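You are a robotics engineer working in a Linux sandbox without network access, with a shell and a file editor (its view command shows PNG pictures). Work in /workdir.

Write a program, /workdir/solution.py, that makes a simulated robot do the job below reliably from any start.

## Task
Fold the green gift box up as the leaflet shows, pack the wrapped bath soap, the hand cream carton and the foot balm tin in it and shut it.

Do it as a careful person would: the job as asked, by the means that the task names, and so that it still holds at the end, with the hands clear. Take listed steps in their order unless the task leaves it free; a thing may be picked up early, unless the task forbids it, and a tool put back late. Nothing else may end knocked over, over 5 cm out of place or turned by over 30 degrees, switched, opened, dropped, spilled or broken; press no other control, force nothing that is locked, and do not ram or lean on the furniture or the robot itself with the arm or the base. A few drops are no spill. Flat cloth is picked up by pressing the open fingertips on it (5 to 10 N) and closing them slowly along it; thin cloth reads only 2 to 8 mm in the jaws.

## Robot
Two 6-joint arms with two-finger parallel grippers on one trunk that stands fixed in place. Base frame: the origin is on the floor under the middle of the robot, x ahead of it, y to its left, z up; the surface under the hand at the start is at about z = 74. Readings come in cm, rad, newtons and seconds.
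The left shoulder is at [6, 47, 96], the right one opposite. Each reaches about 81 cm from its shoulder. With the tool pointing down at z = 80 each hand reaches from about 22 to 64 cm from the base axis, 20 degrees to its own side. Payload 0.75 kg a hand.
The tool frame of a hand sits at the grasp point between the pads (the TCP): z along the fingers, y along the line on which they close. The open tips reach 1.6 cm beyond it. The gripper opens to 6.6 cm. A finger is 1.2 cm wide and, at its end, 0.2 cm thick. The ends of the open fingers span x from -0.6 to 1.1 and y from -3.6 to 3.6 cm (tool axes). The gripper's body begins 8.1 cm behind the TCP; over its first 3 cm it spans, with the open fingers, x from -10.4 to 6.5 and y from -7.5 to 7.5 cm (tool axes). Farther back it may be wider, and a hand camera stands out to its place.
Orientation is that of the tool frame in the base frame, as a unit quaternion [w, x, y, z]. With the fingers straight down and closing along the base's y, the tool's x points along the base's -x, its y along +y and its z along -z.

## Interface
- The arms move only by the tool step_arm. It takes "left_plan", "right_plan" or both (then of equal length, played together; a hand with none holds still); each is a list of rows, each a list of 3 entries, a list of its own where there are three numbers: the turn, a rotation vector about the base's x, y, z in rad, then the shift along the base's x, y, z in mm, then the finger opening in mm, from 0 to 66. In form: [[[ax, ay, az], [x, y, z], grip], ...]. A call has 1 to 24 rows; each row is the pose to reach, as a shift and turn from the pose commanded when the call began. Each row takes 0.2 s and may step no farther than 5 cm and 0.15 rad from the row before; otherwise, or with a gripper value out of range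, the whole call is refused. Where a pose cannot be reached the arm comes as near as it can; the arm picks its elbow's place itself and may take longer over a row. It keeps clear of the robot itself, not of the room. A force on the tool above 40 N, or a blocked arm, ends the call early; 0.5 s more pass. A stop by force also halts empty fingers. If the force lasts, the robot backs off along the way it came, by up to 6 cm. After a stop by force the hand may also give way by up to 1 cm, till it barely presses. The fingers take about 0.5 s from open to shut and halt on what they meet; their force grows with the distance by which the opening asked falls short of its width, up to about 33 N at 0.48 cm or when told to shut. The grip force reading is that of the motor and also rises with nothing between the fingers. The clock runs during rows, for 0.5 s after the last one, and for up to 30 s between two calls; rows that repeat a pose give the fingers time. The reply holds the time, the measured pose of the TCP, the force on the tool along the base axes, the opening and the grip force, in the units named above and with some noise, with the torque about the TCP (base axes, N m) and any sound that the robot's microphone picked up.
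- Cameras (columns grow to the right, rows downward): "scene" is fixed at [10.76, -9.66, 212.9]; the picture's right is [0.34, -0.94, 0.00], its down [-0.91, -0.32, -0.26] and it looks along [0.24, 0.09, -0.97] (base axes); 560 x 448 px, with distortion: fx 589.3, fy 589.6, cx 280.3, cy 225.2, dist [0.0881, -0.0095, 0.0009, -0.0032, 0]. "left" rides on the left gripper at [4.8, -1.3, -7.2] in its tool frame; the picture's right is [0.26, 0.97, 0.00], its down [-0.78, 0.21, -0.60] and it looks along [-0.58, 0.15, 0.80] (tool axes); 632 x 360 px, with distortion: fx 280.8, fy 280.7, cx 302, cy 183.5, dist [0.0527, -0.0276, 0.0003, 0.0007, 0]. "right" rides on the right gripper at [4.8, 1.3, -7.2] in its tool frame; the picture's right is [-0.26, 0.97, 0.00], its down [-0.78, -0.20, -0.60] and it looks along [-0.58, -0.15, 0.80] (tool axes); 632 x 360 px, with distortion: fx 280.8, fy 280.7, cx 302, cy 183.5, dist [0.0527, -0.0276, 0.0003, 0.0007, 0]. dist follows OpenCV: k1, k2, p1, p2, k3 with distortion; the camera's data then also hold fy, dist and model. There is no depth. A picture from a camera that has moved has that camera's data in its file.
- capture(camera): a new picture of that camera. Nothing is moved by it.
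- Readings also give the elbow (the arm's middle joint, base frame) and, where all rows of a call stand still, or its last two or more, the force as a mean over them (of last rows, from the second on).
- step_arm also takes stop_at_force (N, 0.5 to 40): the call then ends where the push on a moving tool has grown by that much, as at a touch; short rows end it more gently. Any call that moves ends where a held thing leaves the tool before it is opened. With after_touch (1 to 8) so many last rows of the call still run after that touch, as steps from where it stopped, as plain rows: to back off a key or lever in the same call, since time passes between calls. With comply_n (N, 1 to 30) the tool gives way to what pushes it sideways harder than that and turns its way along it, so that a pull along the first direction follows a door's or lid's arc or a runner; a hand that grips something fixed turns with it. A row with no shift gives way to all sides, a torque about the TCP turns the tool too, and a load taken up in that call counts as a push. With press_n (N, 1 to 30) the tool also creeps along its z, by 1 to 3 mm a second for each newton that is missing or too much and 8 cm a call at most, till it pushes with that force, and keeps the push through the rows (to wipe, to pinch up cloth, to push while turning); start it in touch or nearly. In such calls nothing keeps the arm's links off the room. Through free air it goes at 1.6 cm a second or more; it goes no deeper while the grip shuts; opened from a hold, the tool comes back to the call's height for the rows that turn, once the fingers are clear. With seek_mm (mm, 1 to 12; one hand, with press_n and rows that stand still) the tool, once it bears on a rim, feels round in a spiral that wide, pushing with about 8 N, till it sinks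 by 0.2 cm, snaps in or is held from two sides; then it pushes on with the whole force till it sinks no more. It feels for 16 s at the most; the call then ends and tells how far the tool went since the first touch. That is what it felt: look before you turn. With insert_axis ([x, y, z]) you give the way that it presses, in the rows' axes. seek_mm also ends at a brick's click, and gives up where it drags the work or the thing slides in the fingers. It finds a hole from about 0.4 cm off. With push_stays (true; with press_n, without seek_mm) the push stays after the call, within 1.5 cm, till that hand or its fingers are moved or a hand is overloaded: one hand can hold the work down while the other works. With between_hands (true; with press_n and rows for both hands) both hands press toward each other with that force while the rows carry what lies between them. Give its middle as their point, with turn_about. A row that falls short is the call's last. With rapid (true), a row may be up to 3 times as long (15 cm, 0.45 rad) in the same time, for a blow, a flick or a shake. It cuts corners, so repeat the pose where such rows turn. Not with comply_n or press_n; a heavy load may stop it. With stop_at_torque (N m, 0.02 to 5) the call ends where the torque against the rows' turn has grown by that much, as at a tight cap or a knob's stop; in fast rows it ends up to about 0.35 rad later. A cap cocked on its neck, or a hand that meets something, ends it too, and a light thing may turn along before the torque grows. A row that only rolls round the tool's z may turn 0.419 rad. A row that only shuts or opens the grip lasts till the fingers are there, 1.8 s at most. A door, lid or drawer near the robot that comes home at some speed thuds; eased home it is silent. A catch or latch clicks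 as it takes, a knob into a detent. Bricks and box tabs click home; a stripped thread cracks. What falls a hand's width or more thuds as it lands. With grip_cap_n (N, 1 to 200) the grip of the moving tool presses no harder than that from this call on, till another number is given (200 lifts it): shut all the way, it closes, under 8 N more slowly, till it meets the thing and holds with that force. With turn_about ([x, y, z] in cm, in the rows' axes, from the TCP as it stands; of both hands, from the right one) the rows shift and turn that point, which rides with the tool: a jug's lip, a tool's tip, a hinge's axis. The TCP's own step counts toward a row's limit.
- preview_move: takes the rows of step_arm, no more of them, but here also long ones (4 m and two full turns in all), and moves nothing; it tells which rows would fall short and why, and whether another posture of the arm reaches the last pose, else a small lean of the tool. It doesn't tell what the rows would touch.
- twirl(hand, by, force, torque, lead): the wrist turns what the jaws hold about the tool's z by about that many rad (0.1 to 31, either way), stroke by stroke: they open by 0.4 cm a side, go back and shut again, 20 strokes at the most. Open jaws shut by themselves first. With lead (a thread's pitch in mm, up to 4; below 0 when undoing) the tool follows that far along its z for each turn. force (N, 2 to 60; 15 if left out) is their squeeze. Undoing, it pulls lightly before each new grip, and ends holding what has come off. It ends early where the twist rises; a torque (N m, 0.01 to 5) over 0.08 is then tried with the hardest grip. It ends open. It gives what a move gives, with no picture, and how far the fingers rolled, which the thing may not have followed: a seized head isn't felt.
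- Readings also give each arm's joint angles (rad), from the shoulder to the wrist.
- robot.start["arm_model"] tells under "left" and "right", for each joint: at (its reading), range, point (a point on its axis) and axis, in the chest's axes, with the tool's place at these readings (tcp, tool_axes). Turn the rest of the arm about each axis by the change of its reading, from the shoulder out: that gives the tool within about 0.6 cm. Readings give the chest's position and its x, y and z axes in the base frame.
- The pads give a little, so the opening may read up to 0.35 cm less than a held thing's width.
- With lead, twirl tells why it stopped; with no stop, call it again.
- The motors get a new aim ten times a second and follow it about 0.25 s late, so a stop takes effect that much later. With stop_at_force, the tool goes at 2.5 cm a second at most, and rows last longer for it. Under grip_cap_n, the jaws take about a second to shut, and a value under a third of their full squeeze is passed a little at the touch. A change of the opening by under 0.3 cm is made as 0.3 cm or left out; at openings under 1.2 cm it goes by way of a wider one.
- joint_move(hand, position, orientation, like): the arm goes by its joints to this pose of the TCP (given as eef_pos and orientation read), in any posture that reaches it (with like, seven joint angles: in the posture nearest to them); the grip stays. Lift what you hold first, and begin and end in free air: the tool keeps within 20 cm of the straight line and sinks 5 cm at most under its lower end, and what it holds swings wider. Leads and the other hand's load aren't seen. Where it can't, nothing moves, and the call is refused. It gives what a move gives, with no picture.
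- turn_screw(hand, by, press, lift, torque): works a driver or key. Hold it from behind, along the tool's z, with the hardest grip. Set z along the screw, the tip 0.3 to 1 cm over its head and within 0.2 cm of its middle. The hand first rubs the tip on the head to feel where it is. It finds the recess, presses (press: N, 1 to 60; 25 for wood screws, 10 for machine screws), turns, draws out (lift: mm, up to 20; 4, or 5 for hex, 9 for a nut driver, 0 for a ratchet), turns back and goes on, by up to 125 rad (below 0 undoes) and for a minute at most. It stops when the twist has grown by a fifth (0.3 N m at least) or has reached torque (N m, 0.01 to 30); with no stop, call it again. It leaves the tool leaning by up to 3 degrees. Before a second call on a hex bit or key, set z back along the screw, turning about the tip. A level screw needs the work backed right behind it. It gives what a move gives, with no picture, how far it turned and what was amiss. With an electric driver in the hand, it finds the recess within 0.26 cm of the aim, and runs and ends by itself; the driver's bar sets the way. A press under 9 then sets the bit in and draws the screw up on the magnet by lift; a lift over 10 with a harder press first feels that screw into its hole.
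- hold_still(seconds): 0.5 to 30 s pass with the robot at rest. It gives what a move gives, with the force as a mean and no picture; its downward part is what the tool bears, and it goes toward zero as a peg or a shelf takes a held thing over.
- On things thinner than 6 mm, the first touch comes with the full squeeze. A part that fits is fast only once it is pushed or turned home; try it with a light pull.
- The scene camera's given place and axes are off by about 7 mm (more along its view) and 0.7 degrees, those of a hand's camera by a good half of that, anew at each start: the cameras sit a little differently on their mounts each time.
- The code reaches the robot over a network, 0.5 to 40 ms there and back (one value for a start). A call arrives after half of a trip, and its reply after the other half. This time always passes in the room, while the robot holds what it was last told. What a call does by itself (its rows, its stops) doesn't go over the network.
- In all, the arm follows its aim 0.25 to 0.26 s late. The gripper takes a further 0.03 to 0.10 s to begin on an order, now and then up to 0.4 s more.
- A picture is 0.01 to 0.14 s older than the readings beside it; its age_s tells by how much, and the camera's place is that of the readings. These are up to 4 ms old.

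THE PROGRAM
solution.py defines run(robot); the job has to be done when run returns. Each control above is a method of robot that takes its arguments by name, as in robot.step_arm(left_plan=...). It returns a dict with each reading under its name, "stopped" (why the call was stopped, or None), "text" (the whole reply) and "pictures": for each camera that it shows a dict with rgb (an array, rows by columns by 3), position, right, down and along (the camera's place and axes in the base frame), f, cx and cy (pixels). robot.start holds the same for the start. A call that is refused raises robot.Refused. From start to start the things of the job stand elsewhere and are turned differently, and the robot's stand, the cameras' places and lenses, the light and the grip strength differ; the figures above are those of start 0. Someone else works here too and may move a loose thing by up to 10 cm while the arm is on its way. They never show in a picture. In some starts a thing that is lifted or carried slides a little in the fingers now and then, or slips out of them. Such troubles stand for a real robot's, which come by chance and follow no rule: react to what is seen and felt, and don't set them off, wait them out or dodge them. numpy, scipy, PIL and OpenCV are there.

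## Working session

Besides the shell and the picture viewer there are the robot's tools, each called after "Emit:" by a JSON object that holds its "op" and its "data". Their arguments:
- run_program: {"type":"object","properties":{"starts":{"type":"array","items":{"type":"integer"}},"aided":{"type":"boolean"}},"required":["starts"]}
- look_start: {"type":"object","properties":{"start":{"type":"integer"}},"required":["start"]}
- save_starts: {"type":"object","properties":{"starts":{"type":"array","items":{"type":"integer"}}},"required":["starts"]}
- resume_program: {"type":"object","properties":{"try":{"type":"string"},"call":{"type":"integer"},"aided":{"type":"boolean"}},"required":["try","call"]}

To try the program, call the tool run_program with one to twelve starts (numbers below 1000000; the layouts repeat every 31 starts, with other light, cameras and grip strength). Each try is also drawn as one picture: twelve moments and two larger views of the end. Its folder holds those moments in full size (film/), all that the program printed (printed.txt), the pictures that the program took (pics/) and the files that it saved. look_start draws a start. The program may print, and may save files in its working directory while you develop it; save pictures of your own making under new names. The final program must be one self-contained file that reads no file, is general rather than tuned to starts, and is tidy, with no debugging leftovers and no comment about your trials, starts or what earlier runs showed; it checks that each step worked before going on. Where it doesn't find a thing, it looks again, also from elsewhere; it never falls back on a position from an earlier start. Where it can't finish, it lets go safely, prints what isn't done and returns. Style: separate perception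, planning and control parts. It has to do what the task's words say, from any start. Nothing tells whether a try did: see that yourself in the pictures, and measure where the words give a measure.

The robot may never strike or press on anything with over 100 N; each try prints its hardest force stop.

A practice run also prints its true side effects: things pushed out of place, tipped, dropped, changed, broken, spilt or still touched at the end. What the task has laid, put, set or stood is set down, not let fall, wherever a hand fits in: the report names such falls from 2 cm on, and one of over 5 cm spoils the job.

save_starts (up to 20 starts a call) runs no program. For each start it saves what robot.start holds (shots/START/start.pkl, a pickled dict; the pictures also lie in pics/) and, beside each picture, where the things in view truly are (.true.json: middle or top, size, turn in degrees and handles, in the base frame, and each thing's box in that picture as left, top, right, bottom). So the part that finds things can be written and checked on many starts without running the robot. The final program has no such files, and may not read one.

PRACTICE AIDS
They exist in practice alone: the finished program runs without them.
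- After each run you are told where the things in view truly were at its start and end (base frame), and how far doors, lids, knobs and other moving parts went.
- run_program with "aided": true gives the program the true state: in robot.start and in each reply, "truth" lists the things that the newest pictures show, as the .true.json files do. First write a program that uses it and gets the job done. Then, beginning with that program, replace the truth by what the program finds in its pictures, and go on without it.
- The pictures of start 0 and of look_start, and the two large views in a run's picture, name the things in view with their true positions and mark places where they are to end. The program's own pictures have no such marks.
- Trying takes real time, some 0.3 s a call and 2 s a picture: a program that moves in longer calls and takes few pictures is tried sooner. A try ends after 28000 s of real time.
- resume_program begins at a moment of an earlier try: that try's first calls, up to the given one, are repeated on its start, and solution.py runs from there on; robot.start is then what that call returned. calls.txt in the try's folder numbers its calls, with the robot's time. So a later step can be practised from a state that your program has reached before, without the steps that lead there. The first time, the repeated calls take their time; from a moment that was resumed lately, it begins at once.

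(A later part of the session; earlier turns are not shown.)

```bash
cd /workdir && cat src/d_plan.py
```

```text
# ---------------------------------------------------------------- planning

class Way(namedtuple('Way', 'p R gap force point', defaults=(None, None, None, None, ZERO))):
    """A waypoint: `point` (tool axes) is at p, the tool is turned to R and pushes with `force`.

    What is None stays as it was.
    """

    def tcp(self):
        return self.p - self.R @ self.point

    def shifted(self, by):
        return self._replace(p=self.p + by)


class Leg:
    """The way from one waypoint to the next: straight for its point, or straight in the joints."""

    def __init__(self, hand, start, way, by_joints):
        self.hand, self.start, self.by_joints = hand, start, by_joints
        self.origin = start.p + start.R @ way.point
        self.end = Way(*(old if new is None else new for old, new in zip(start._replace(p=self.origin), way[:4])),
                       way.point)
        self.twist = to_rotvec(self.end.R @ start.R.T)
        self.joints = [inverse(hand, w.tcp(), w.R) for w in (start, self.end)]

    def at(self, share):
        if self.by_joints:
            p, R = forward(self.hand, self.joints[0] * (1 - share) + self.joints[1] * share)
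        else:
            R = from_rotvec(self.twist * share) @ self.start.R
            p = self.origin * (1 - share) + self.end.p * share - R @ self.end.point
        return Way(p, R, self.end.gap, self.start.force * (1 - share) + self.end.force * share)

    def rows(self, speed, turn_rate, force_rate):
        ways = [self.at(share) for share in np.linspace(0, 1, 7 if self.by_joints else 2)]
        most = max(max(norm(b.p - a.p) / speed, norm(to_rotvec(b.R @ a.R.T)) / turn_rate,
                       norm(b.force - a.force) / force_rate) for a, b in zip(ways, ways[1:]))
        return max(1, int(np.ceil(most * (len(ways) - 1) - 1e-6)))


def stacked(ways):
    """The places and axes of the tool at some waypoints, and their widest opening."""
    return np.array([w.tcp() for w in ways]), np.array([w.R for w in ways]), max(w.gap for w in ways)


def placed(points, poses):
    """Points near the origin, turned and shifted by each of the poses."""
    shifts = np.pad(poses[:, None, :2], ((0, 0), (0, 0), (0, 1)))
    return points @ np.swapaxes(turn(UP, poses[:, 2]), 1, 2) + shifts


def apart(balls, others):
    """The gap between two sets of balls."""
    (a, a_radii), (b, b_radii) = balls, others
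    return (norm(a[..., None, :] - b.reshape(-1, 3)) - a_radii[:, None] - np.resize(b_radii, b.size // 3)).min((-1, -2))


def clear_of(balls, cloud):
    return (cKDTree(cloud).query(balls[0])[0] - balls[1]).min(-1)


class Plan:
    """One style of doing a piece of work on the box: the hand and its key waypoints."""
    STYLES = ()

    def __init__(self, box, *style):
        self.box, self.style, self.liking = box, style, 0.
        self.hand, self.keys = self.lay_out(*style)

    @classmethod
    def options(cls, box, *given):
        return [cls(box, *given, *style) for style in itertools.product(*cls.STYLES)]

    def again(self, box):
        return type(self)(box, *self.style)

    def balls(self):
        return arm_balls(self.hand, *stacked(self.keys))

    def spares_box(self):
        """Whether the hand's body keeps off the table and the box."""
        middles, radii = self.balls()
        body = (middles[:, 6:], radii[6:])
        return clear_of(body, self.box.cloud()).min() > 0.3 and (body[0][..., 2] - body[1]).min() > TABLE + 0.5


class Bend(Plan):
    """Bends a panel up: the inner finger pins the card by the crease, the outer one lifts the edge."""
    STYLES = (HANDS, (1, -1), (0, -3, 3))
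    TILT = 48

    def lay_out(self, name, hand, sign, along):
        panel = PANELS[name]
        self.name, self.sign, self.out = name, sign, self.box.R @ panel.outward
        self.width = ((panel.outline - panel.crease) @ panel.outward).max()
        along *= 0.5 if 'wing' in name else 1
        self.crease = self.box.to_base(panel.crease + along * np.cross(UP, panel.outward) + CARD * UP)
        self.liking = -0.1 * abs(along)
        near, far = self.crease - 0.8 * self.out, self.crease - 3.6 * self.out
        return hand, [self.way(near + 8 * UP, 0, 66), self.way(near, -2, 66),
                      self.way(near, self.TILT, 58), self.way(far, self.TILT, 12)]

    def way(self, tip, tilt, gap, force=None, opening=None):
        """The inner fingertip at `tip`, with the fingers truly `opening` apart."""
        return Way(tip, tool_axes(lean(self.out, tilt), self.sign * self.out), gap, force,
                   fingertip(-self.sign, gap if opening is None else opening))


class Ear(Plan):
    """Swings an ear round its upright hinge, held by its top edge."""
    STYLES = ((1, -1),)
    PEAK = 162

    def lay_out(self, name, sign):
        self.name, self.sign, self.corner = name, sign, np.sign(PANELS[name].crease)
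        ways = [self.way(angle, 30) for angle in (0, 55, 110, self.PEAK + 5)]
        return 'right' if 'front' in name else 'left', [ways[0].shifted(6 * UP), *ways, ways[2].shifted(6 * UP)]

    def way(self, angle, gap):
        along = self.box.R @ (self.corner * (-sin(angle), cos(angle), 0))
        across = self.box.R @ (self.corner * (cos(angle), sin(angle), 0))
        hinge = self.box.to_base(self.corner * (9.65, 8.32, 0) + 3.7 * UP)
        return Way(hinge + 3.9 * along, tool_axes(-UP, self.sign * across), gap, None, TIPS)


class Pin(Plan):
    """Holds the box down with shut fingers on a panel that lies flat."""
    STYLES = ((30, 20), (0, -25, 25), (90, 270, 0, 180))

    def lay_out(self, hand, spot, tilt, heading, roll):
        towards = self.box.R @ turn(UP, heading) @ Y * MIRROR[hand]
        R = tool_axes(lean(towards, tilt), np.cross(UP, towards)) @ turn(UP, roll)
        self.way = Way(self.box.at(*spot, CARD), R, 0, None, TIPS)
        self.liking = -0.004 * abs(heading) - 0.1 * (roll % 180 == 0)
        return hand, [self.way.shifted(9 * UP), self.way]


class Front(Plan):
    """Rolls the front wall, its top and the inner wall over the ears, with the right hand."""
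    STYLES = ((1, -1),)

    def lay_out(self, sign):
        self.sign, self.back = sign, self.box.R[:, 1]
        return 'right', [self.way(-20.6, 8, 20, 66), self.way(-20.6, 0, 20, 66), self.way(-21, 0.2, 42, 45),
                         self.way(-12, 3.6, -12, 0), self.way(-21, 9, 40, 48, x=3), self.way(-18.5, 2, 56, 48, x=3),
                         self.way(-9.1, 4.2, 52, 52, x=3), self.way(-8.9, 2.2, -12, 12, x=3)]

    def way(self, y, z, tilt, gap, push=None, x=0, opening=None):
        """The outer fingertip at y, z in the box's axes; `push` is (backward, downward)."""
        return Way(self.box.at(x, y, z), tool_axes(lean(self.back, tilt), self.sign * self.back), gap,
                   None if push is None else push[0] * self.back - push[1] * UP,
                   fingertip(-self.sign, gap if opening is None else opening))


class Seat(Plan):
    """Presses on the wall top with the left hand, so that the tabs go into their slots."""
    STYLES = ((-7.5, -6), (60, 30, 0), (40, 50), (0, 180, 45, 135, 225, 315, 90, 270))

    def lay_out(self, x, heading, tilt, roll):
        towards = self.box.R @ turn(UP, heading) @ -Y
        R = tool_axes(lean(towards, tilt), np.cross(UP, towards)) @ turn(UP, roll)
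        lowest = TIPS - np.array([0.47, 0.3, 0]) * np.clip(4 * R[2], -1, 1)
        self.way = Way(self.box.at(x, -8.05, 5.8), R, 4, None, lowest)
        return 'left', [self.way.shifted(4 * UP - 3 * towards), self.way]


class LidLift(Plan):
    """Lifts the lid by its flap with the left hand."""
    STYLES = ((1, -1),)
    TOP = 66

    def lay_out(self, sign):
        self.sign, self.flap = sign, max(self.box.angles['lid flap'], 60)
        return 'left', [self.way(0, 30).shifted(6 * UP)] + [self.way(a, 30) for a in (0, self.TOP / 2, self.TOP)]

    def way(self, angle, gap):
        box = self.box.folded({'back wall': 0.85 * angle, 'lid': 0.2 * angle, 'lid flap': self.flap})
        back = box.R[:, 1]
        R = tool_axes(lean(-back, max(90 - self.flap - 1.05 * angle, -35)), self.sign * back)
        return Way(box.on('lid flap', (0, 33.3, 0)) + 0.2 * UP, R, gap, None, TIPS)


class LidPush(Plan):
    """Pushes the lid from behind with the left hand."""
    STYLES = ((1, -1),)

    def lay_out(self, sign):
        self.sign, self.back = sign, self.box.R[:, 1]
        under = self.way(9, 12, 13, 2.6, 55)
        return 'left', [under.shifted(13 * self.back + 12 * UP), under.shifted(6.5 * self.back + 3.5 * UP), under,
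                        self.way(96, 15, 4.3, 0.2, 52), self.straddle(54), self.straddle(85)]

    def axes(self, tilt):
        return tool_axes(lean(-self.back, tilt), self.sign * self.back)

    def way(self, wall, lid, up, behind, tilt):
        """The shut fingers `up` cm from the lid's crease and `behind` its outside."""
        box = self.box.folded({'back wall': wall, 'lid': lid})
        return Way(box.on('lid', (0, 13.96 + up, -behind)) + 0.2 * UP, self.axes(tilt), 0, None, TIPS)

    def straddle(self, lid, push=0.):
        """One finger on the lid and the other behind the back wall."""
        tip = self.way(90, lid, 4.3, CARD / 2, 0).p
        tilt = np.clip(34 + (70 - lid) * 0.55, 22, 50)
        gap = min((8.85 - self.box.to_local(tip)[1]) / cos(tilt) * 10, 66)
        return Way(tip, self.axes(tilt), gap, -push * UP, fingertip(-self.sign, gap))


class Tuck(Plan):
    """Steadies the front wall, then guides the lid's flap in, with the right hand's shut fingers."""
    STYLES = ((1, -1),)

    def lay_out(self, sign):
        self.back = self.box.R[:, 1]
        self.R = tool_axes(lean(self.back, 45), sign * self.back)
        return 'right', [self.way(-10, 12), self.way(-8.6, 5.7), self.way(-12, 7), self.way(-5.5, 5.7)]

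    def way(self, y, z):
        return Way(self.box.at(0, y, z), self.R, 0, None, TIPS)

    def on_flap(self, wall, lid, flap, before=0., push=0.):
        box = self.box.folded({'back wall': wall, 'lid': lid, 'lid flap': flap})
        return Way(box.on('lid flap', (0, 33, -CARD / 2 - before)), self.R, 0, push * self.back, TIPS)


class Carry(Plan):
    """Takes the box by a side that stands."""
    STYLES = (HANDS, (1, -1), (0, -4, 4), (0, -20, 20))

    def lay_out(self, name, hand, sign, along, slant):
        panel, R = PANELS[name], self.box.frames[name][0]
        fingers = R @ (Y * sin(slant) - panel.outward * cos(slant))
        self.way = Way(self.box.on(name, panel.crease + 3.6 * panel.outward + along * Y),
                       tool_axes(fingers, sign * R[:, 2]), 30, None, TIPS)
        self.liking = -0.01 * abs(slant) - 0.03 * abs(along)
        return hand, [self.way.shifted(7 * UP), self.way]


class Drag(Plan):
    """Slides the flat blank with both fingertips on its floor."""
    STYLES = (HANDS, (1, -1), range(0, 360, 45), (0, 20, 35))

    def lay_out(self, hand, sign, heading, tilt):
        towards = self.box.R @ turn(UP, heading) @ X
        R = tool_axes(lean(towards, tilt), sign * np.cross(UP, towards))
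        self.way, self.liking = Way(self.box.at(0, 0, CARD), R, 66, None, TIPS), -0.01 * tilt
        return hand, [self.way.shifted(8 * UP), self.way]


class Transfer:
    """Takes a good across its width and sets it down as `target`, `level` cm above the table."""

    def __init__(self, good, target, level, hand, sign, slant):
        self.good, self.target, self.level, self.hand, self.style = good, target, level, hand, (hand, sign, slant)
        self.pick, self.place = (
            Way(g.at(0.6 * sin(slant), 0, z + 0.6 + 0.3 * abs(sin(slant))),
                tool_axes(lean(g.R[:, 0], slant), sign * g.R[:, 1]), min(10 * good.width + spare, 66), None, TIPS)
            for g, z, spare in ((good, 0, 20), (target, level, 10)))
        self.lookout = self.pick.shifted(9 * UP + 2.5 * self.pick.R[:, 0] * FLAT)._replace(gap=66)
        self.load = (good.ring(GOOD_HEIGHT / 2, 0.8) - self.pick.tcp()) @ self.pick.R

    def again(self, good, target):
        """The same style for slightly different poses."""
        def like(new, old):
            return new.moved((*new.pose[:2], old.pose[2] + wrap(new.pose[2] - old.pose[2], 180)))

        good = good.moved((*good.pose[:2], self.good.pose[2])) if good.name == 'tin' else like(good, self.good)
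        return Transfer(good, like(target, self.target), self.level, *self.style)


GRID = np.stack(np.meshgrid(np.arange(26, 58, 1.5), np.arange(-16, 32, 2.)), -1).reshape(-1, 2)
PACKING = {'carton': (-3.6, 0), 'tin': (2.4, 4.7), 'soap': (2.4, -2.6)}
PARKING = {hand: Way(np.array([33., -42 * MIRROR[hand], 101]), DOWN, 66) for hand in HANDS}


class Room:
    """What is known to stand on the table, and the choices that follow from it."""
    ENOUGH, PLENTY = 0.8, 2.5

    def __init__(self):
        self.table = self.leaflet = self.box = None
        self.goods, self.offsets = {}, dict.fromkeys(HANDS, np.zeros(6))

    def ease(self, hand, p, R, gap):
        """How many cm poses keep from the joints' ends, the robot's stand and the leaflet."""
        q = inverse(hand, p, R) - self.offsets[hand] + SAG
        joints = 25 * np.minimum(q - JOINT_LOW, JOINT_HIGH - q).min(-1)
        stretch = (UPPER_ARM + FOREARM) * (np.cos(0.075) - np.cos((q[..., 2] - ELBOW_OFFSET) / 2))
        middles, radii = arm_balls(hand, p, R, gap)
        free = np.minimum(np.maximum(middles[..., 0] - STAND_FRONT, middles[..., 2] - STAND_TOP),
                          self.leaflet.distance(middles)) - radii
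        return np.min([joints, 1.5 * stretch, free.min(-1)], axis=0)

    def rate(self, plan, poses=None):
        """A plan's least ease; with poses, that of a plan made at the origin, at each of them."""
        p, R, gap = stacked(plan.keys)
        tips = np.array([key.p for key in plan.keys])
        if poses is not None:
            p, R, tips = placed(p, poses), turn(UP, poses[:, 2])[:, None] @ R, placed(tips, poses)
        support = np.where(tips[..., 2] < TABLE + 1, self.table.inside(tips) + 0.5, np.inf)
        unbroken = np.abs(np.diff(inverse(plan.hand, p, R), axis=-2)).max((-1, -2)) < 3
        return np.where(unbroken, np.minimum(self.ease(plan.hand, p, R, gap), support).min(-1), -9)

    def best(self, plans, beside=None):
        """The easiest plan, if any will do; `beside` is a plan of the other hand to keep off."""
        def score(plan):
            room = min(self.rate(plan), self.PLENTY)
            if beside and room > 0:
                room = min(room, apart(plan.balls(), beside.balls()).min() - 2)
            return room + plan.liking if room > 0 else -np.inf

        plan = max(plans, key=score, default=None)
        return plan if plan and score(plan) > -np.inf else None

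    def rate_work(self, work, poses):
        """For each pose of the box, the ease of a piece of work: a list of plans' kinds."""
        rating = np.full(len(poses), self.PLENTY)
        for kind, *given in work:
            best = np.full(len(poses), -9.)
            for plan in kind.options(Box(), *given):
                unsure = (best < rating) & (rating > -1)
                if unsure.any():
                    best[unsure] = np.maximum(best[unsure], self.rate(plan, poses[unsure]))
            rating = np.minimum(rating, best)
        return rating

    def footing(self, poses):
        """How well the box would lie on the table, and clear of the leaflet and the stand."""
        cloud = placed(Box(angles=self.box.angles).cloud()[::2], poses)
        middle = placed(np.array([(x, y, TABLE) for x in (-6, 6) for y in (-8, 22)]), poses)
        return np.min([self.leaflet.distance(cloud).min(1), cloud[..., 0].min(1) - STAND_FRONT,
                       self.table.inside(middle).min(1)], axis=0)

    def stations(self, works, may_turn):
        """Poses of the box for the first work and as many of the next as can be, the best first."""
        yaws = np.arange(-60., 61, 10) if may_turn else self.box.pose[2:]
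        poses = np.array([(*spot, yaw) for spot in GRID for yaw in yaws])
        rating = np.minimum(self.footing(poses), self.PLENTY)
        poses, rating, worth = poses[rating > 0.5], rating[rating > 0.5], np.zeros((rating > 0.5).sum())
        good = np.ones(len(poses), bool)
        for i, work in enumerate(works):
            better = np.minimum(rating[good], self.rate_work(work, poses[good]))
            keep = better > (self.ENOUGH + 0.7 if i else min(self.ENOUGH + 0.7, better.max(initial=0) - 0.3))
            good[good] = keep
            rating[good], worth[good] = better[keep], i + 1
            if not good.any():
                break
        change = norm(poses[:, :2] - self.box.pose[:2]) + 0.2 * np.abs(poses[:, 2] - self.box.pose[2])
        score = 0.6 * worth + rating - 0.025 * change
        return [poses[i] for i in np.argsort(-score) if worth[i] and rating[i] > 0][:60]

    def haul(self, target):
        """A hold on the box and the poses, on the way to `target`, through which it can take it."""
        poses, box = np.linspace(self.box.pose, target, 13), Box(angles=self.box.angles)
        footing = self.footing(poses)
        if footing.min() < min(footing[0] - 0.3, 0.5):
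            return None, poses[:1]
        sides = [side for side in ('left side', 'right side') if box.angles[side] > 70]
        plans = [plan for side in sides for plan in Carry.options(box, side)] or Drag.options(box)
        best = (0, None, 1)
        for plan in plans:
            ease = np.minimum.accumulate(np.minimum(self.rate(plan, poses), self.PLENTY))
            count = (ease > 0.3).sum()
            score = count + ease[count - 1] + plan.liking
            if count > 3 and score > best[0] and plan.spares_box():
                best = (score, plan.again(self.box), count)
        return best[1], poses[:best[2]]

    def first_haul(self, targets):
        """The haul to the best target that one hold reaches, or else as far as one gets."""
        hauls = []
        for rank, target in enumerate(targets):
            plan, poses = self.haul(target)
            if plan and np.allclose(poses[-1], target) and (rank < 20 or not hauls):
                return plan, poses
            hauls += [(plan, poses)] if plan else []
        if not hauls:
            raise Trouble('the box cannot be brought within reach')
        return hauls[0]

    def cloud(self, without=None):
        return np.vstack([self.box.cloud()] + [good.cloud() for name, good in self.goods.items() if name != without])

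    def transfer(self, good, targets, level):
        """The best way to bring a good to one of the targets, or None."""
        def turned(thing):
            turns = range(0, 360, 15) if thing.name == 'tin' else (0, 180)
            return [thing.moved(thing.pose + (0, 0, by)) for by in turns]

        cloud, best = self.cloud(good.name), (-np.inf, None)

        def room(hand, *ways):
            p, R, gap = stacked(ways)
            ease = self.ease(hand, p, R, gap).min()
            if ease < 0.2:
                return -np.inf
            middles, radii = arm_balls(hand, p[0], R[0], ways[0].gap)
            free = min(clear_of((middles, radii), cloud) + 0.6, (middles[6:, 2] - radii[6:]).min() - TABLE - 0.5)
            return min(ease, self.PLENTY) + 2 * min(free, 1) if free > 0 else -np.inf

        for hand, slant in itertools.product(HANDS, (0, 12, 24, 34, 44)):
            for sign in (1, -1):
                picks = [(room(hand, t.pick, t.lookout), t.good)
                         for t in (Transfer(g, g, level, hand, sign, slant) for g in turned(good))]
                first, held = max(picks, key=lambda pair: pair[0])
                for target in targets if first > -np.inf else ():
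                    plan = Transfer(held, target, level, hand, sign, slant)
                    score = min(first, room(hand, plan.place, plan.place.shifted(9 * UP))) - 0.03 * slant
                    best = max(best, (score - 0.5 * (hand == 'left'), plan), key=lambda pair: pair[0])
        return best[1]

    def free_spots(self, good, keep_off):
        """Places for a good to wait at, clear of some balls; the handiest first."""
        spots = np.array([(x, y, TABLE + 1) for x in range(28, 64, 2) for y in range(-48, -6, 2)])
        taken = np.vstack([self.cloud(good.name)] + [middles.reshape(-1, 3) for middles, _ in keep_off])
        radii = np.concatenate([np.zeros(len(self.cloud(good.name)))]
                               + [np.resize(r, middles.size // 3) for middles, r in keep_off])
        low = taken[:, 2] - radii < TABLE + 4
        free = np.min([(norm((spots[:, None] - taken[low])[..., :2]) - radii[low]).min(1) - 8,
                       self.table.inside(spots) - 7, self.leaflet.distance(spots) - 12], axis=0)
        score = np.minimum(free, 1) - 0.03 * np.abs(spots[:, 1] + 38) - 0.02 * np.abs(spots[:, 0] - 42)
        return spots[np.argsort(-score)[:4], :2]

    def route(self, hand, start, end, other, load=None):
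        """Waypoints, joined in the joints, that keep clear of all that is known, and by how much.

        `other` are the other arm's balls and `load` the points of a held good in tool axes.
        """
        cloud, gap = self.cloud(), max(start.gap, end.gap)

        def clearance(ways):
            p, R, _ = stacked(ways)
            middles, radii = arm_balls(hand, p, R, gap)
            free = [self.ease(hand, p, R, gap) + 1, clear_of((middles, radii), cloud),
                    apart((middles, radii), other) - 1.5, (middles[..., 2] - radii).min(-1) - TABLE]
            if load is not None:
                free.append(clear_of((p[:, None] + load @ np.swapaxes(R, 1, 2), GOOD_HEIGHT / 2), cloud))
            return np.min(free, axis=0)

        def raised(way, z, pulled=0.):
            inward = (np.array([33., way.tcp()[1], 0]) - way.tcp()) * FLAT * pulled
            return Way(way.tcp() + UP * max(z - way.tcp()[2], 0) + inward, way.R, gap)

        wanted = np.minimum(clearance([start, end._replace(gap=gap)]) - 0.4, 1.5)
        best = (-np.inf, None)
        for z, pulled in ((0, 0), (86, 0), (91, 0), (97, 0), (91, 0.6), (97, 1), (104, 0.6)):
            vias = [raised(start, z, pulled), raised(end, z, pulled)] if z else []
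            ways = [start, *vias, raised(end, 0)]
            samples = [Leg(hand, a, b._replace(force=ZERO), True).at(share)
                       for a, b in zip([start] + [w._replace(force=ZERO) for w in ways[1:]], ways[1:])
                       for share in np.linspace(0, 1, 12)]
            near = [norm(stacked(samples)[0] - way.tcp()) for way in (start, end)]
            needed = np.min([want + 0.15 * np.maximum(d - 2, 0) for want, d in zip(wanted, near)], axis=0)
            spare = (clearance(samples) - np.minimum(needed, 1.5)).min()
            best = max(best, (spare, vias + [end]), key=lambda pair: pair[0])
            if spare >= 0:
                break
        return best[1], best[0]


def lookouts(room, hand, target):
    """Poses from which a hand's camera sees a point, with its joints at varied angles."""
    m, towards = MIRROR[hand], (target - SHOULDER[hand]) * FLAT
    heading, ways = np.degrees(np.arctan2(towards[1], towards[0])), []
    for yaw, roll, pitch, height in ((0, 0, 10, 30), (50, -25, 0, 25), (-50, 25, 0, 25), (-80 * m, -20 * m, -10, 23),
                                     (20 * m, 20 * m, -20, 28), (-30 * m, 0, -30, 23)):
        R = turn(UP, heading) @ turn(Y, pitch) @ turn(X, roll) @ turn(UP, yaw) @ DOWN
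        sight = R @ unit([-0.33, 0, 0.94])
        ideal = target + sight * height / sight[2] - R @ MOUNTS[hand][0]
        spots = ideal + np.array(list(itertools.product(range(-24, 25, 3), range(-24, 25, 3), (0, 4))))
        ease = room.ease(hand, spots, np.broadcast_to(R, (len(spots), 3, 3)), 66)
        ways.append(Way(spots[np.argmax(10 * np.minimum(ease, 4) - norm(spots - ideal))], R, 66))
    return ways
```

```bash
cd /workdir && cat src/e_control.py src/f_skills.py
```

```text
# ---------------------------------------------------------------- control

FRICTION = np.radians([0.2, 0.72, 0.35, 0.05, 0.1, 0.15])
STIFFNESS = np.array([90, 286, 215, 60, 90, 15.])


class Arm:
    """One arm: its readings, its known errors and what it was last told.

    `goal` is where the tool is meant to be and how hard it pushes there.  `command` is the
    pose that the robot is asked for to that end, with sag, friction and push allowed for.
    """

    def __init__(self, hand, reading):
        self.hand = hand
        self.offsets, self.trim, self.lag, self.heading = np.zeros((4, 6))
        self.read(reading)
        self.goal = Way(*self.pose(), 66, ZERO)
        self.command = forward(hand, self.q + SAG)

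    def read(self, reading):
        R = Rotation.from_quat(np.roll(reading[f'{self.hand}_orientation'], -1)).as_matrix()
        self.q = inverse(self.hand, np.array(reading[f'{self.hand}_eef_pos']), R)
        self.gap, self.squeeze = 10 * reading[f'{self.hand}_finger_gap'], reading[f'{self.hand}_grasp_force']

    def pose(self):
        return forward(self.hand, self.q + self.offsets + self.trim)

    def at(self, point):
        p, R = self.pose()
        return p + R @ point

    def balls(self):
        return arm_balls(self.hand, *self.pose(), self.gap)

    def correct(self, offsets, trim):
        """Take on new errors without moving."""
        q = inverse(self.hand, self.goal.p, self.goal.R) + offsets + trim - self.offsets - self.trim
        self.goal = Way(*forward(self.hand, q), self.goal.gap, self.goal.force)
        self.offsets, self.trim = offsets, trim

    def trim_by(self, error):
        """Allow for a small shift and turn of the tool that its camera has shown."""
        J, scale = jacobian(self.hand, self.q) / doubt(0.05, 0.1)[:, None], np.radians(1.5)
        trim = np.linalg.solve(J.T @ J + np.eye(6) / scale ** 2, J.T @ (error / doubt(0.05, 0.1)))
        self.correct(self.offsets, self.trim + trim)

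    def wound(self, way):
        """The joint angles for a waypoint, and how far the push winds the soft joints up."""
        q = inverse(self.hand, way.p, way.R)
        if not way.force.any():
            return q, np.zeros(6)
        return q, way.force @ jacobian(self.hand, q, TIPS)[:3] / 100 / STIFFNESS

    def commands(self, rows):
        before, poses = sum(self.wound(self.goal)), []
        for row in rows:
            q, wind = self.wound(row)
            if norm(forward(self.hand, q)[0] - row.p) > 0.5 or np.abs(q + wind - before).max() > 1:
                raise Setback(f'the {self.hand} hand cannot reach {row.p.round(1)}')
            moving = np.clip(self.heading + (q + wind - before) / 0.002, -1, 1)
            self.heading = np.where(np.abs(wind) > 0.7 * FRICTION, np.sign(wind), moving)
            before = q + wind
            poses.append(forward(self.hand, before - self.offsets - self.trim + SAG + self.lag
                                 + FRICTION * self.heading))
        return poses


class Hands:
    """Drives both arms along waypoints."""

    def __init__(self, robot):
        self.robot, self.heard = robot, ''
        self.arms = {hand: Arm(hand, robot.start) for hand in HANDS}

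    def __getitem__(self, hand):
        return self.arms[hand]

    def call(self, tool, **arguments):
        try:
            reply = getattr(self.robot, tool)(**arguments)
        except self.robot.Refused as refusal:
            raise Setback(f'{tool} was refused: {refusal}') from refusal
        for arm in self.arms.values():
            arm.read(reply)
        self.heard += ' '.join(re.findall('heard:.*', reply['text']))
        return reply

    def capture(self, camera):
        return self.call('capture', camera=camera)['pictures'][camera]

    def wait(self, seconds):
        self.call('hold_still', seconds=seconds)

    def follow(self, plans, speed=3., turn_rate=0.12, force_rate=5., hold=1, by_joints=False, **options):
        """Play a list of waypoints for each hand in `plans`, at so many cm, rad and N a row."""
        rows, last = {hand: [] for hand in plans}, {hand: self[hand].goal for hand in plans}
        for ways in zip(*plans.values()):
            legs = {hand: Leg(hand, last[hand], way, by_joints) for hand, way in zip(plans, ways)}
            count = max(leg.rows(speed, turn_rate, force_rate) for leg in legs.values())
            for hand, leg in legs.items():
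                rows[hand] += [leg.at((i + 1) / count) for i in range(count)]
                last[hand] = rows[hand][-1]
        queue = {}
        for hand in plans:
            rows[hand] += [last[hand]] * hold
            if by_joints:
                self[hand].lag = np.zeros(6)
            queue[hand] = list(zip(rows[hand], self[hand].commands(rows[hand])))
        self.play(queue, options)

    def play(self, queue, options):
        """Send rows until all are done.  A card that slips from the fingers only interrupts them."""
        slips = 0
        while any(queue.values()):
            self.shorten_steps(queue)
            plans = {f'{hand}_plan': [[to_rotvec(R @ self[hand].command[1].T).tolist(),
                                       (10 * (p - self[hand].command[0])).tolist(),
                                       float(np.clip(row.gap, 0, 66))] for row, (p, R) in rows[:24]]
                     for hand, rows in queue.items()}
            reply = self.call('step_arm', **plans, **options)
            stopped = reply['stopped'] or 'out of reach' in reply['text']
            slipped = stopped and 'held thing left' in reply['text'] and slips < 6
            in_row = re.search(r'in row (\d+)', reply['text'])
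            done = int(in_row.group(1)) - 1 if stopped and in_row else 24
            for hand, rows in queue.items():
                if done:
                    self[hand].goal, self[hand].command = rows[:done][-1]
                del rows[:done]
            if stopped:
                slips, left = slips + 1, max(map(len, queue.values()))
                for hand, arm in self.arms.items():
                    if not slipped:
                        arm.goal, arm.lag = Way(*arm.pose(), arm.goal.gap, ZERO), np.zeros(6)
                    elif hand not in queue and arm.goal.force.any():
                        queue[hand] = [(arm.goal, arm.command)] * left
                    arm.command = forward(hand, arm.q + SAG)
                if not slipped:
                    raise Setback(f'a move was stopped: {reply["stopped"] or "out of reach"}')

    def shorten_steps(self, queue):
        """Halve steps that are longer than a row may be."""
        i = 0
        while i < max(map(len, queue.values())):
            steps = {hand: (rows[i - 1][1] if i else self[hand].command, rows[i][1]) for hand, rows in queue.items()}
            if all(norm(b[0] - a[0]) < 4.9 and norm(to_rotvec(b[1] @ a[1].T)) < 0.147 for a, b in steps.values()):
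                i += 1
                continue
            for hand, (a, b) in steps.items():
                halfway = ((a[0] + b[0]) / 2, from_rotvec(to_rotvec(b[1] @ a[1].T) / 2) @ a[1])
                queue[hand].insert(i, (queue[hand][i][0], halfway))

    def go(self, hand, *ways, **options):
        self.follow({hand: ways}, **options)

    def settle(self, hand):
        """In free air, take out what the arm falls short of its goal."""
        arm = self[hand]
        for _ in range(3):
            if norm(arm.pose()[0] - arm.goal.p) < 0.12:
                return
            short = inverse(hand, arm.goal.p, arm.goal.R) - arm.offsets - arm.trim - arm.q
            arm.lag = np.clip(arm.lag + short, -0.03, 0.03)
            arm.heading = np.where(np.abs(short) > 0.0015, np.sign(short), arm.heading)
            self.go(hand, Way())

    def touch(self, hand, way, **options):
        """Come down lightly on what is expected at a waypoint; returns where it was met."""
        self.go(hand, way.shifted(1.2 * UP), **options)
        self.settle(hand)
        self.go(hand, way, way._replace(force=-6 * UP), speed=0.6)
        return self[hand].at(way.point)

    def lift_off(self, hand, by, gap=None):
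        """Stop pushing and draw back."""
        self.go(hand, Way(gap=gap, force=ZERO), Way(self[hand].pose()[0] + by), force_rate=8, hold=0)


# ---------------------------------------------------------------- skills

class Worker:
    """Looking, getting about, and moving the box and the goods."""

    def __init__(self, robot):
        self.hands, self.eyes, self.room = Hands(robot), Eyes(robot.start['pictures']), Room()
        self.held = None

    @property
    def box(self):
        return self.room.box

    def view(self, camera, picture=None):
        picture = picture or self.hands.capture(camera)
        if camera == 'scene':
            view = self.eyes.scene_view(picture)
        else:
            arm = self.hands[camera]
            arm.correct(arm.offsets, np.zeros(6))
            view = self.eyes.hand_view(camera, picture, arm.q + arm.offsets, arm.gap)
        if self.room.leaflet:
            view.hide(self.room.leaflet)
        return view

    def look(self, *hands, hinges=None, drift=0.8):
        """Find the box and some of its hinges anew; returns how far it was from where it was thought."""
        views, before = [self.view(camera) for camera in ('scene', *hands)], self.box
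        box, wrong = track_box(views, before, hinges or {}, drift)
        if wrong > 0.05:
            found = search_box(views[:1], box, before.pose[2] + np.arange(-45, 46, 5))
            start = found if track_box(views, found, hinges or {}, 2)[1] < wrong else before
            box, wrong = track_box(views, start, hinges or {}, 2 if start is found else drift)
        if wrong > 0.25:
            raise Setback('the box does not look as it should')
        self.room.box = box
        for hand, view in zip(hands, views[1:]):
            self.hands[hand].trim_by(view.error)
        return norm(box.at(0, 10) - before.at(0, 10)) + 0.15 * abs(box.pose[2] - before.pose[2])

    def spot_goods(self, views, names):
        """Note where these goods are seen; returns the names of those that are not."""
        def allowed(point):
            return self.room.table.inside(point) > -6 and self.room.leaflet.distance(point) > 0

        missing = []
        for name in names:
            good = next(filter(None, (find_good(view, name, allowed) for view in views)), None)
            if good:
                self.room.goods[name] = good
            else:
                missing.append(name)
        return missing

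    def seek_goods(self, names):
        """Look for goods with the scene camera, and if need be from several places with the hands."""
        missing = self.spot_goods([self.view('scene')], names)
        for hand, x, y in (('right', 38, -28), ('right', 26, -24), ('right', 52, -24), ('right', 40, -6),
                           ('right', 36, -44), ('left', 36, 6), ('left', 36, 26)):
            if not missing:
                return
            self.travel(hand, lookouts(self.room, hand, np.array([x, y, TABLE]))[0])
            missing = self.spot_goods([self.view(hand), self.view('scene')], missing)
        if missing:
            raise Trouble(f'the {missing[0]} is nowhere to be seen')

    def travel(self, hand, way, load=None, hold=1):
        """Go through free air to a waypoint, sending the other hand off if it is in the way."""
        other = self.hands[OTHER[hand]]
        route, spare = self.room.route(hand, self.hands[hand].goal, way, other.balls(), load)
        if spare < -0.5 and not other.goal.force.any() and way is not PARKING[hand] and not self.parked(other.hand):
            self.park(other.hand)
            route, spare = self.room.route(hand, self.hands[hand].goal, way, other.balls(), load)
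        if spare < -2.5:
            raise Setback(f'the {hand} hand has no clear way')
        self.hands.go(hand, *route, speed=4.5, turn_rate=0.135, by_joints=True, hold=hold)

    def parked(self, hand):
        return norm(self.hands[hand].goal.p - PARKING[hand].p) < 4

    def unpin(self, hand):
        if self.hands[hand].goal.force.any():
            self.hands.lift_off(hand, 9 * UP)

    def park(self, *hands):
        for hand in hands:
            self.unpin(hand)
            if not self.parked(hand):
                self.travel(hand, PARKING[hand], hold=0)

    def choose(self, plans, beside=None):
        plan = self.room.best(plans, beside)
        if plan is None:
            raise Setback('no hand can get at the box there')
        return plan

    def approach(self, plan, hover, hinges=None):
        """Go to `hover(plan)` and look, till the box is where the plan has it; returns the plan as it then is."""
        for _ in range(3):
            self.travel(plan.hand, hover(plan))
            moved = self.look(plan.hand, hinges=hinges)
            plan = plan.again(self.box)
            if moved < 2:
                return plan
            if self.room.rate(plan) < 0:
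                break
        raise Setback('the box has been moved')

    def pin(self, plan, spots):
        """Have the other hand hold the box down, clear of a plan's hand."""
        hand = OTHER[plan.hand]
        arm = self.hands[hand]
        if arm.goal.force.any() and apart(plan.balls(), arm.balls()).min() > 3:
            return
        self.unpin(hand)
        pins = [pin for spot in spots for pin in Pin.options(self.box, hand, spot)]
        pin = self.choose([pin for pin in pins if self.room.rate(pin) > 0 and pin.spares_box()], plan)
        pin = self.approach(pin, lambda pin: pin.keys[0])
        tip = self.hands.touch(hand, pin.way)
        if abs(tip[2] - pin.way.p[2]) > 0.8:
            raise Setback('the finger did not come down on the box')
        self.hands.go(hand, Way(tip, force=-22 * UP, point=TIPS))

    def make_ready(self, works):
        """Bring the box to where the first of the works can be done, and the goods out of its way."""
        room = self.room
        for _ in range(6):
            ease = room.rate_work(works[0], self.box.pose[None])[0]
            if ease > room.ENOUGH:
                break
            targets = room.stations(works, max(self.box.angles['left side'], self.box.angles['right side']) > 70)
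            if not targets or ease > max(0, room.rate_work(works[0], targets[0][None])[0] - 0.5):
                break
            self.park(*HANDS)
            self.move_box(*room.first_haul(targets))
        plans = [self.choose(kind.options(self.box, *given)) for kind, *given in works[0]]
        self.clear_goods([plan.balls() for plan in plans])

    def move_box(self, plan, poses):
        hand, sweep = plan.hand, [self.box.moved(pose) for pose in poses[::2]]
        self.clear_goods([(box.cloud()[None, ::2], 1.) for box in sweep] + [plan.again(box).balls() for box in sweep])
        plan = self.approach(plan, lambda plan: plan.keys[0])
        poses = np.linspace(self.box.pose, poses[-1], 7)
        if isinstance(plan, Drag):
            tip = self.hands.touch(hand, plan.way)
            shift = np.r_[poses[-1, :2] - poses[0, :2], 0]
            self.hands.go(hand, Way(tip, force=-10 * UP, point=TIPS),
                          Way(tip + shift, force=4 * unit(shift) - 10 * UP, point=TIPS), speed=1.2)
            self.hands.lift_off(hand, 8 * UP)
        else:
            self.pinch(hand, plan.way)
            ways = [plan.again(self.box.moved(pose)).way._replace(gap=0) for pose in poses]
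            self.hands.go(hand, *[way.shifted(0.3 * UP) for way in ways], ways[-1], speed=1.5, turn_rate=0.06)
            self.hands.go(hand, Way(gap=30), ways[-1].shifted(8 * UP)._replace(gap=30))
        self.room.box = self.box.moved(poses[-1])
        self.look(hand, drift=2)

    def pinch(self, hand, way, force=200):
        """Come down over an edge of card and shut the fingers on it."""
        self.hands.go(hand, way.shifted(-3.5 * way.R[:, 2]), way, speed=2)
        self.hands.settle(hand)
        self.hands.go(hand, Way(gap=0), hold=2 if force > 30 else 5, grip_cap_n=force)
        if not 1.2 < self.hands[hand].gap < 6:
            raise Setback('the fingers did not take the card')

    def clear_goods(self, keep_off):
        """Put aside the goods that lie too near some sets of balls."""
        for name, good in list(self.room.goods.items()):
            within = (np.abs(self.box.to_local(good.origin)[:2]) < 8).all()
            if not within and min(clear_of(balls, good.cloud()).min() for balls in keep_off) < 2:
                self.park('left')
                spots = self.room.free_spots(good, keep_off)
                self.move_good(name, lambda: [Good(name, *spot, yaw) for spot in spots for yaw in range(0, 360, 45)])

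    def move_good(self, name, targets, into_box=False):
        """Bring a good to one of `targets()` and see that it is there."""
        for _ in range(6):
            plan = self.take(name, targets, CARD * into_box)
            if plan and self.put(plan, targets if into_box else None):
                return
        raise Trouble(f'the {name} could not be moved')

    def take(self, name, targets, level):
        """Pick a good up; returns the plan for the rest, or None if that is to be tried again."""
        if name not in self.room.goods:
            self.seek_goods([name])
        good = self.room.goods[name]
        plan = self.room.transfer(good, targets(), level)
        if plan is None:
            if level and self.room.transfer(good, [good], 0):
                spots = self.room.free_spots(good, [])
                self.move_good(name, lambda: [Good(name, *spot, yaw) for spot in spots for yaw in range(0, 360, 45)])
            else:
                self.pull_nearer(good)
            return None
        hand, arm = plan.hand, self.hands[plan.hand]
        self.travel(hand, plan.lookout)
        del self.room.goods[name]
        if self.spot_goods([self.view(hand)], [name]):
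            return None
        seen = plan.again(self.room.goods[name], plan.target)
        if norm(seen.good.origin - good.origin) > 2.5 or abs(seen.good.pose[2] - plan.good.pose[2]) > 15:
            return None
        plan = seen
        self.hands.go(hand, plan.pick.shifted(3 * UP))
        self.hands.settle(hand)
        self.hands.go(hand, plan.pick, speed=1)
        if arm.at(TIPS)[2] < plan.pick.p[2] + 0.8:
            self.hands.go(hand, Way(gap=10 * good.width - 14), hold=5, grip_cap_n=15)
        if not self.grips(hand):
            self.hands.go(hand, plan.pick, plan.lookout)
            return None
        self.held = plan
        del self.room.goods[name]
        self.hands.go(hand, plan.pick.shifted(8.5 * UP)._replace(gap=None), hold=0)
        return plan

    def grips(self, hand):
        arm = self.hands[hand]
        return arm.squeeze > 4 and arm.gap > arm.goal.gap + 2

    def put(self, plan, targets):
        """Set the held good down; returns whether it is then seen in its place."""
        hand, name = plan.hand, plan.good.name
        gap = self.hands[hand].goal.gap
        if self.grips(hand):
            self.travel(hand, plan.place.shifted(8.5 * UP)._replace(gap=gap), plan.load)
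        if targets and self.grips(hand):
            self.look(hand)
            plan = plan.again(plan.good, targets()[0])
            self.hands.go(hand, plan.place.shifted(7 * UP)._replace(gap=gap), plan.place.shifted(3 * UP)._replace(gap=gap))
        if not self.grips(hand):
            self.held = None
            self.hands.go(hand, Way(self.hands[hand].goal.p + 3 * UP, gap=plan.place.gap))
            return False
        self.hands.settle(hand)
        self.set_down(hand, plan.place)
        self.hands.go(hand, plan.place.shifted(7 * UP),
                      plan.place.shifted(9 * UP + 2.5 * plan.place.R[:, 0] * FLAT)._replace(gap=66))
        if self.spot_goods([self.view(hand), self.view('scene')], [name]):
            return False
        return norm(self.room.goods[name].origin - plan.target.origin) < (1.5 if targets else 3)

    def set_down(self, hand, way):
        shut = way._replace(gap=None)
        self.hands.go(hand, shut.shifted(1.2 * UP), speed=1.5, hold=0)
        self.hands.go(hand, shut, shut._replace(force=-4 * UP), speed=0.5)
        self.hands.go(hand, Way(self.hands[hand].pose()[0], gap=way.gap, force=ZERO), hold=2)
        self.held = None

    def pull_nearer(self, good):
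        """Slide a good that no hand can take towards the right shoulder, with a finger on its top."""
        raise Trouble(f'the {good.name} is out of reach')

    def recover(self):
        """After a setback: put down what is held, let go and draw both hands back."""
        if self.held:
            hand, arm = self.held.hand, self.hands[self.held.hand]
            if self.grips(hand):
                self.travel(hand, self.held.pick.shifted(8.5 * UP)._replace(gap=arm.goal.gap), self.held.load)
                self.set_down(hand, self.held.pick)
            self.held = None
        for hand in HANDS:
            arm = self.hands[hand]
            if not self.parked(hand):
                self.hands.go(hand, Way(arm.pose()[0], gap=min(arm.gap + 20, 66), force=ZERO), grip_cap_n=200)
                back = arm.goal.shifted(3 * UP - 5 * arm.goal.R[:, 2])
                if self.room.ease(hand, back.p, back.R, back.gap) > -1:
                    self.hands.go(hand, back, speed=2, hold=0)
        self.park(*HANDS)
```

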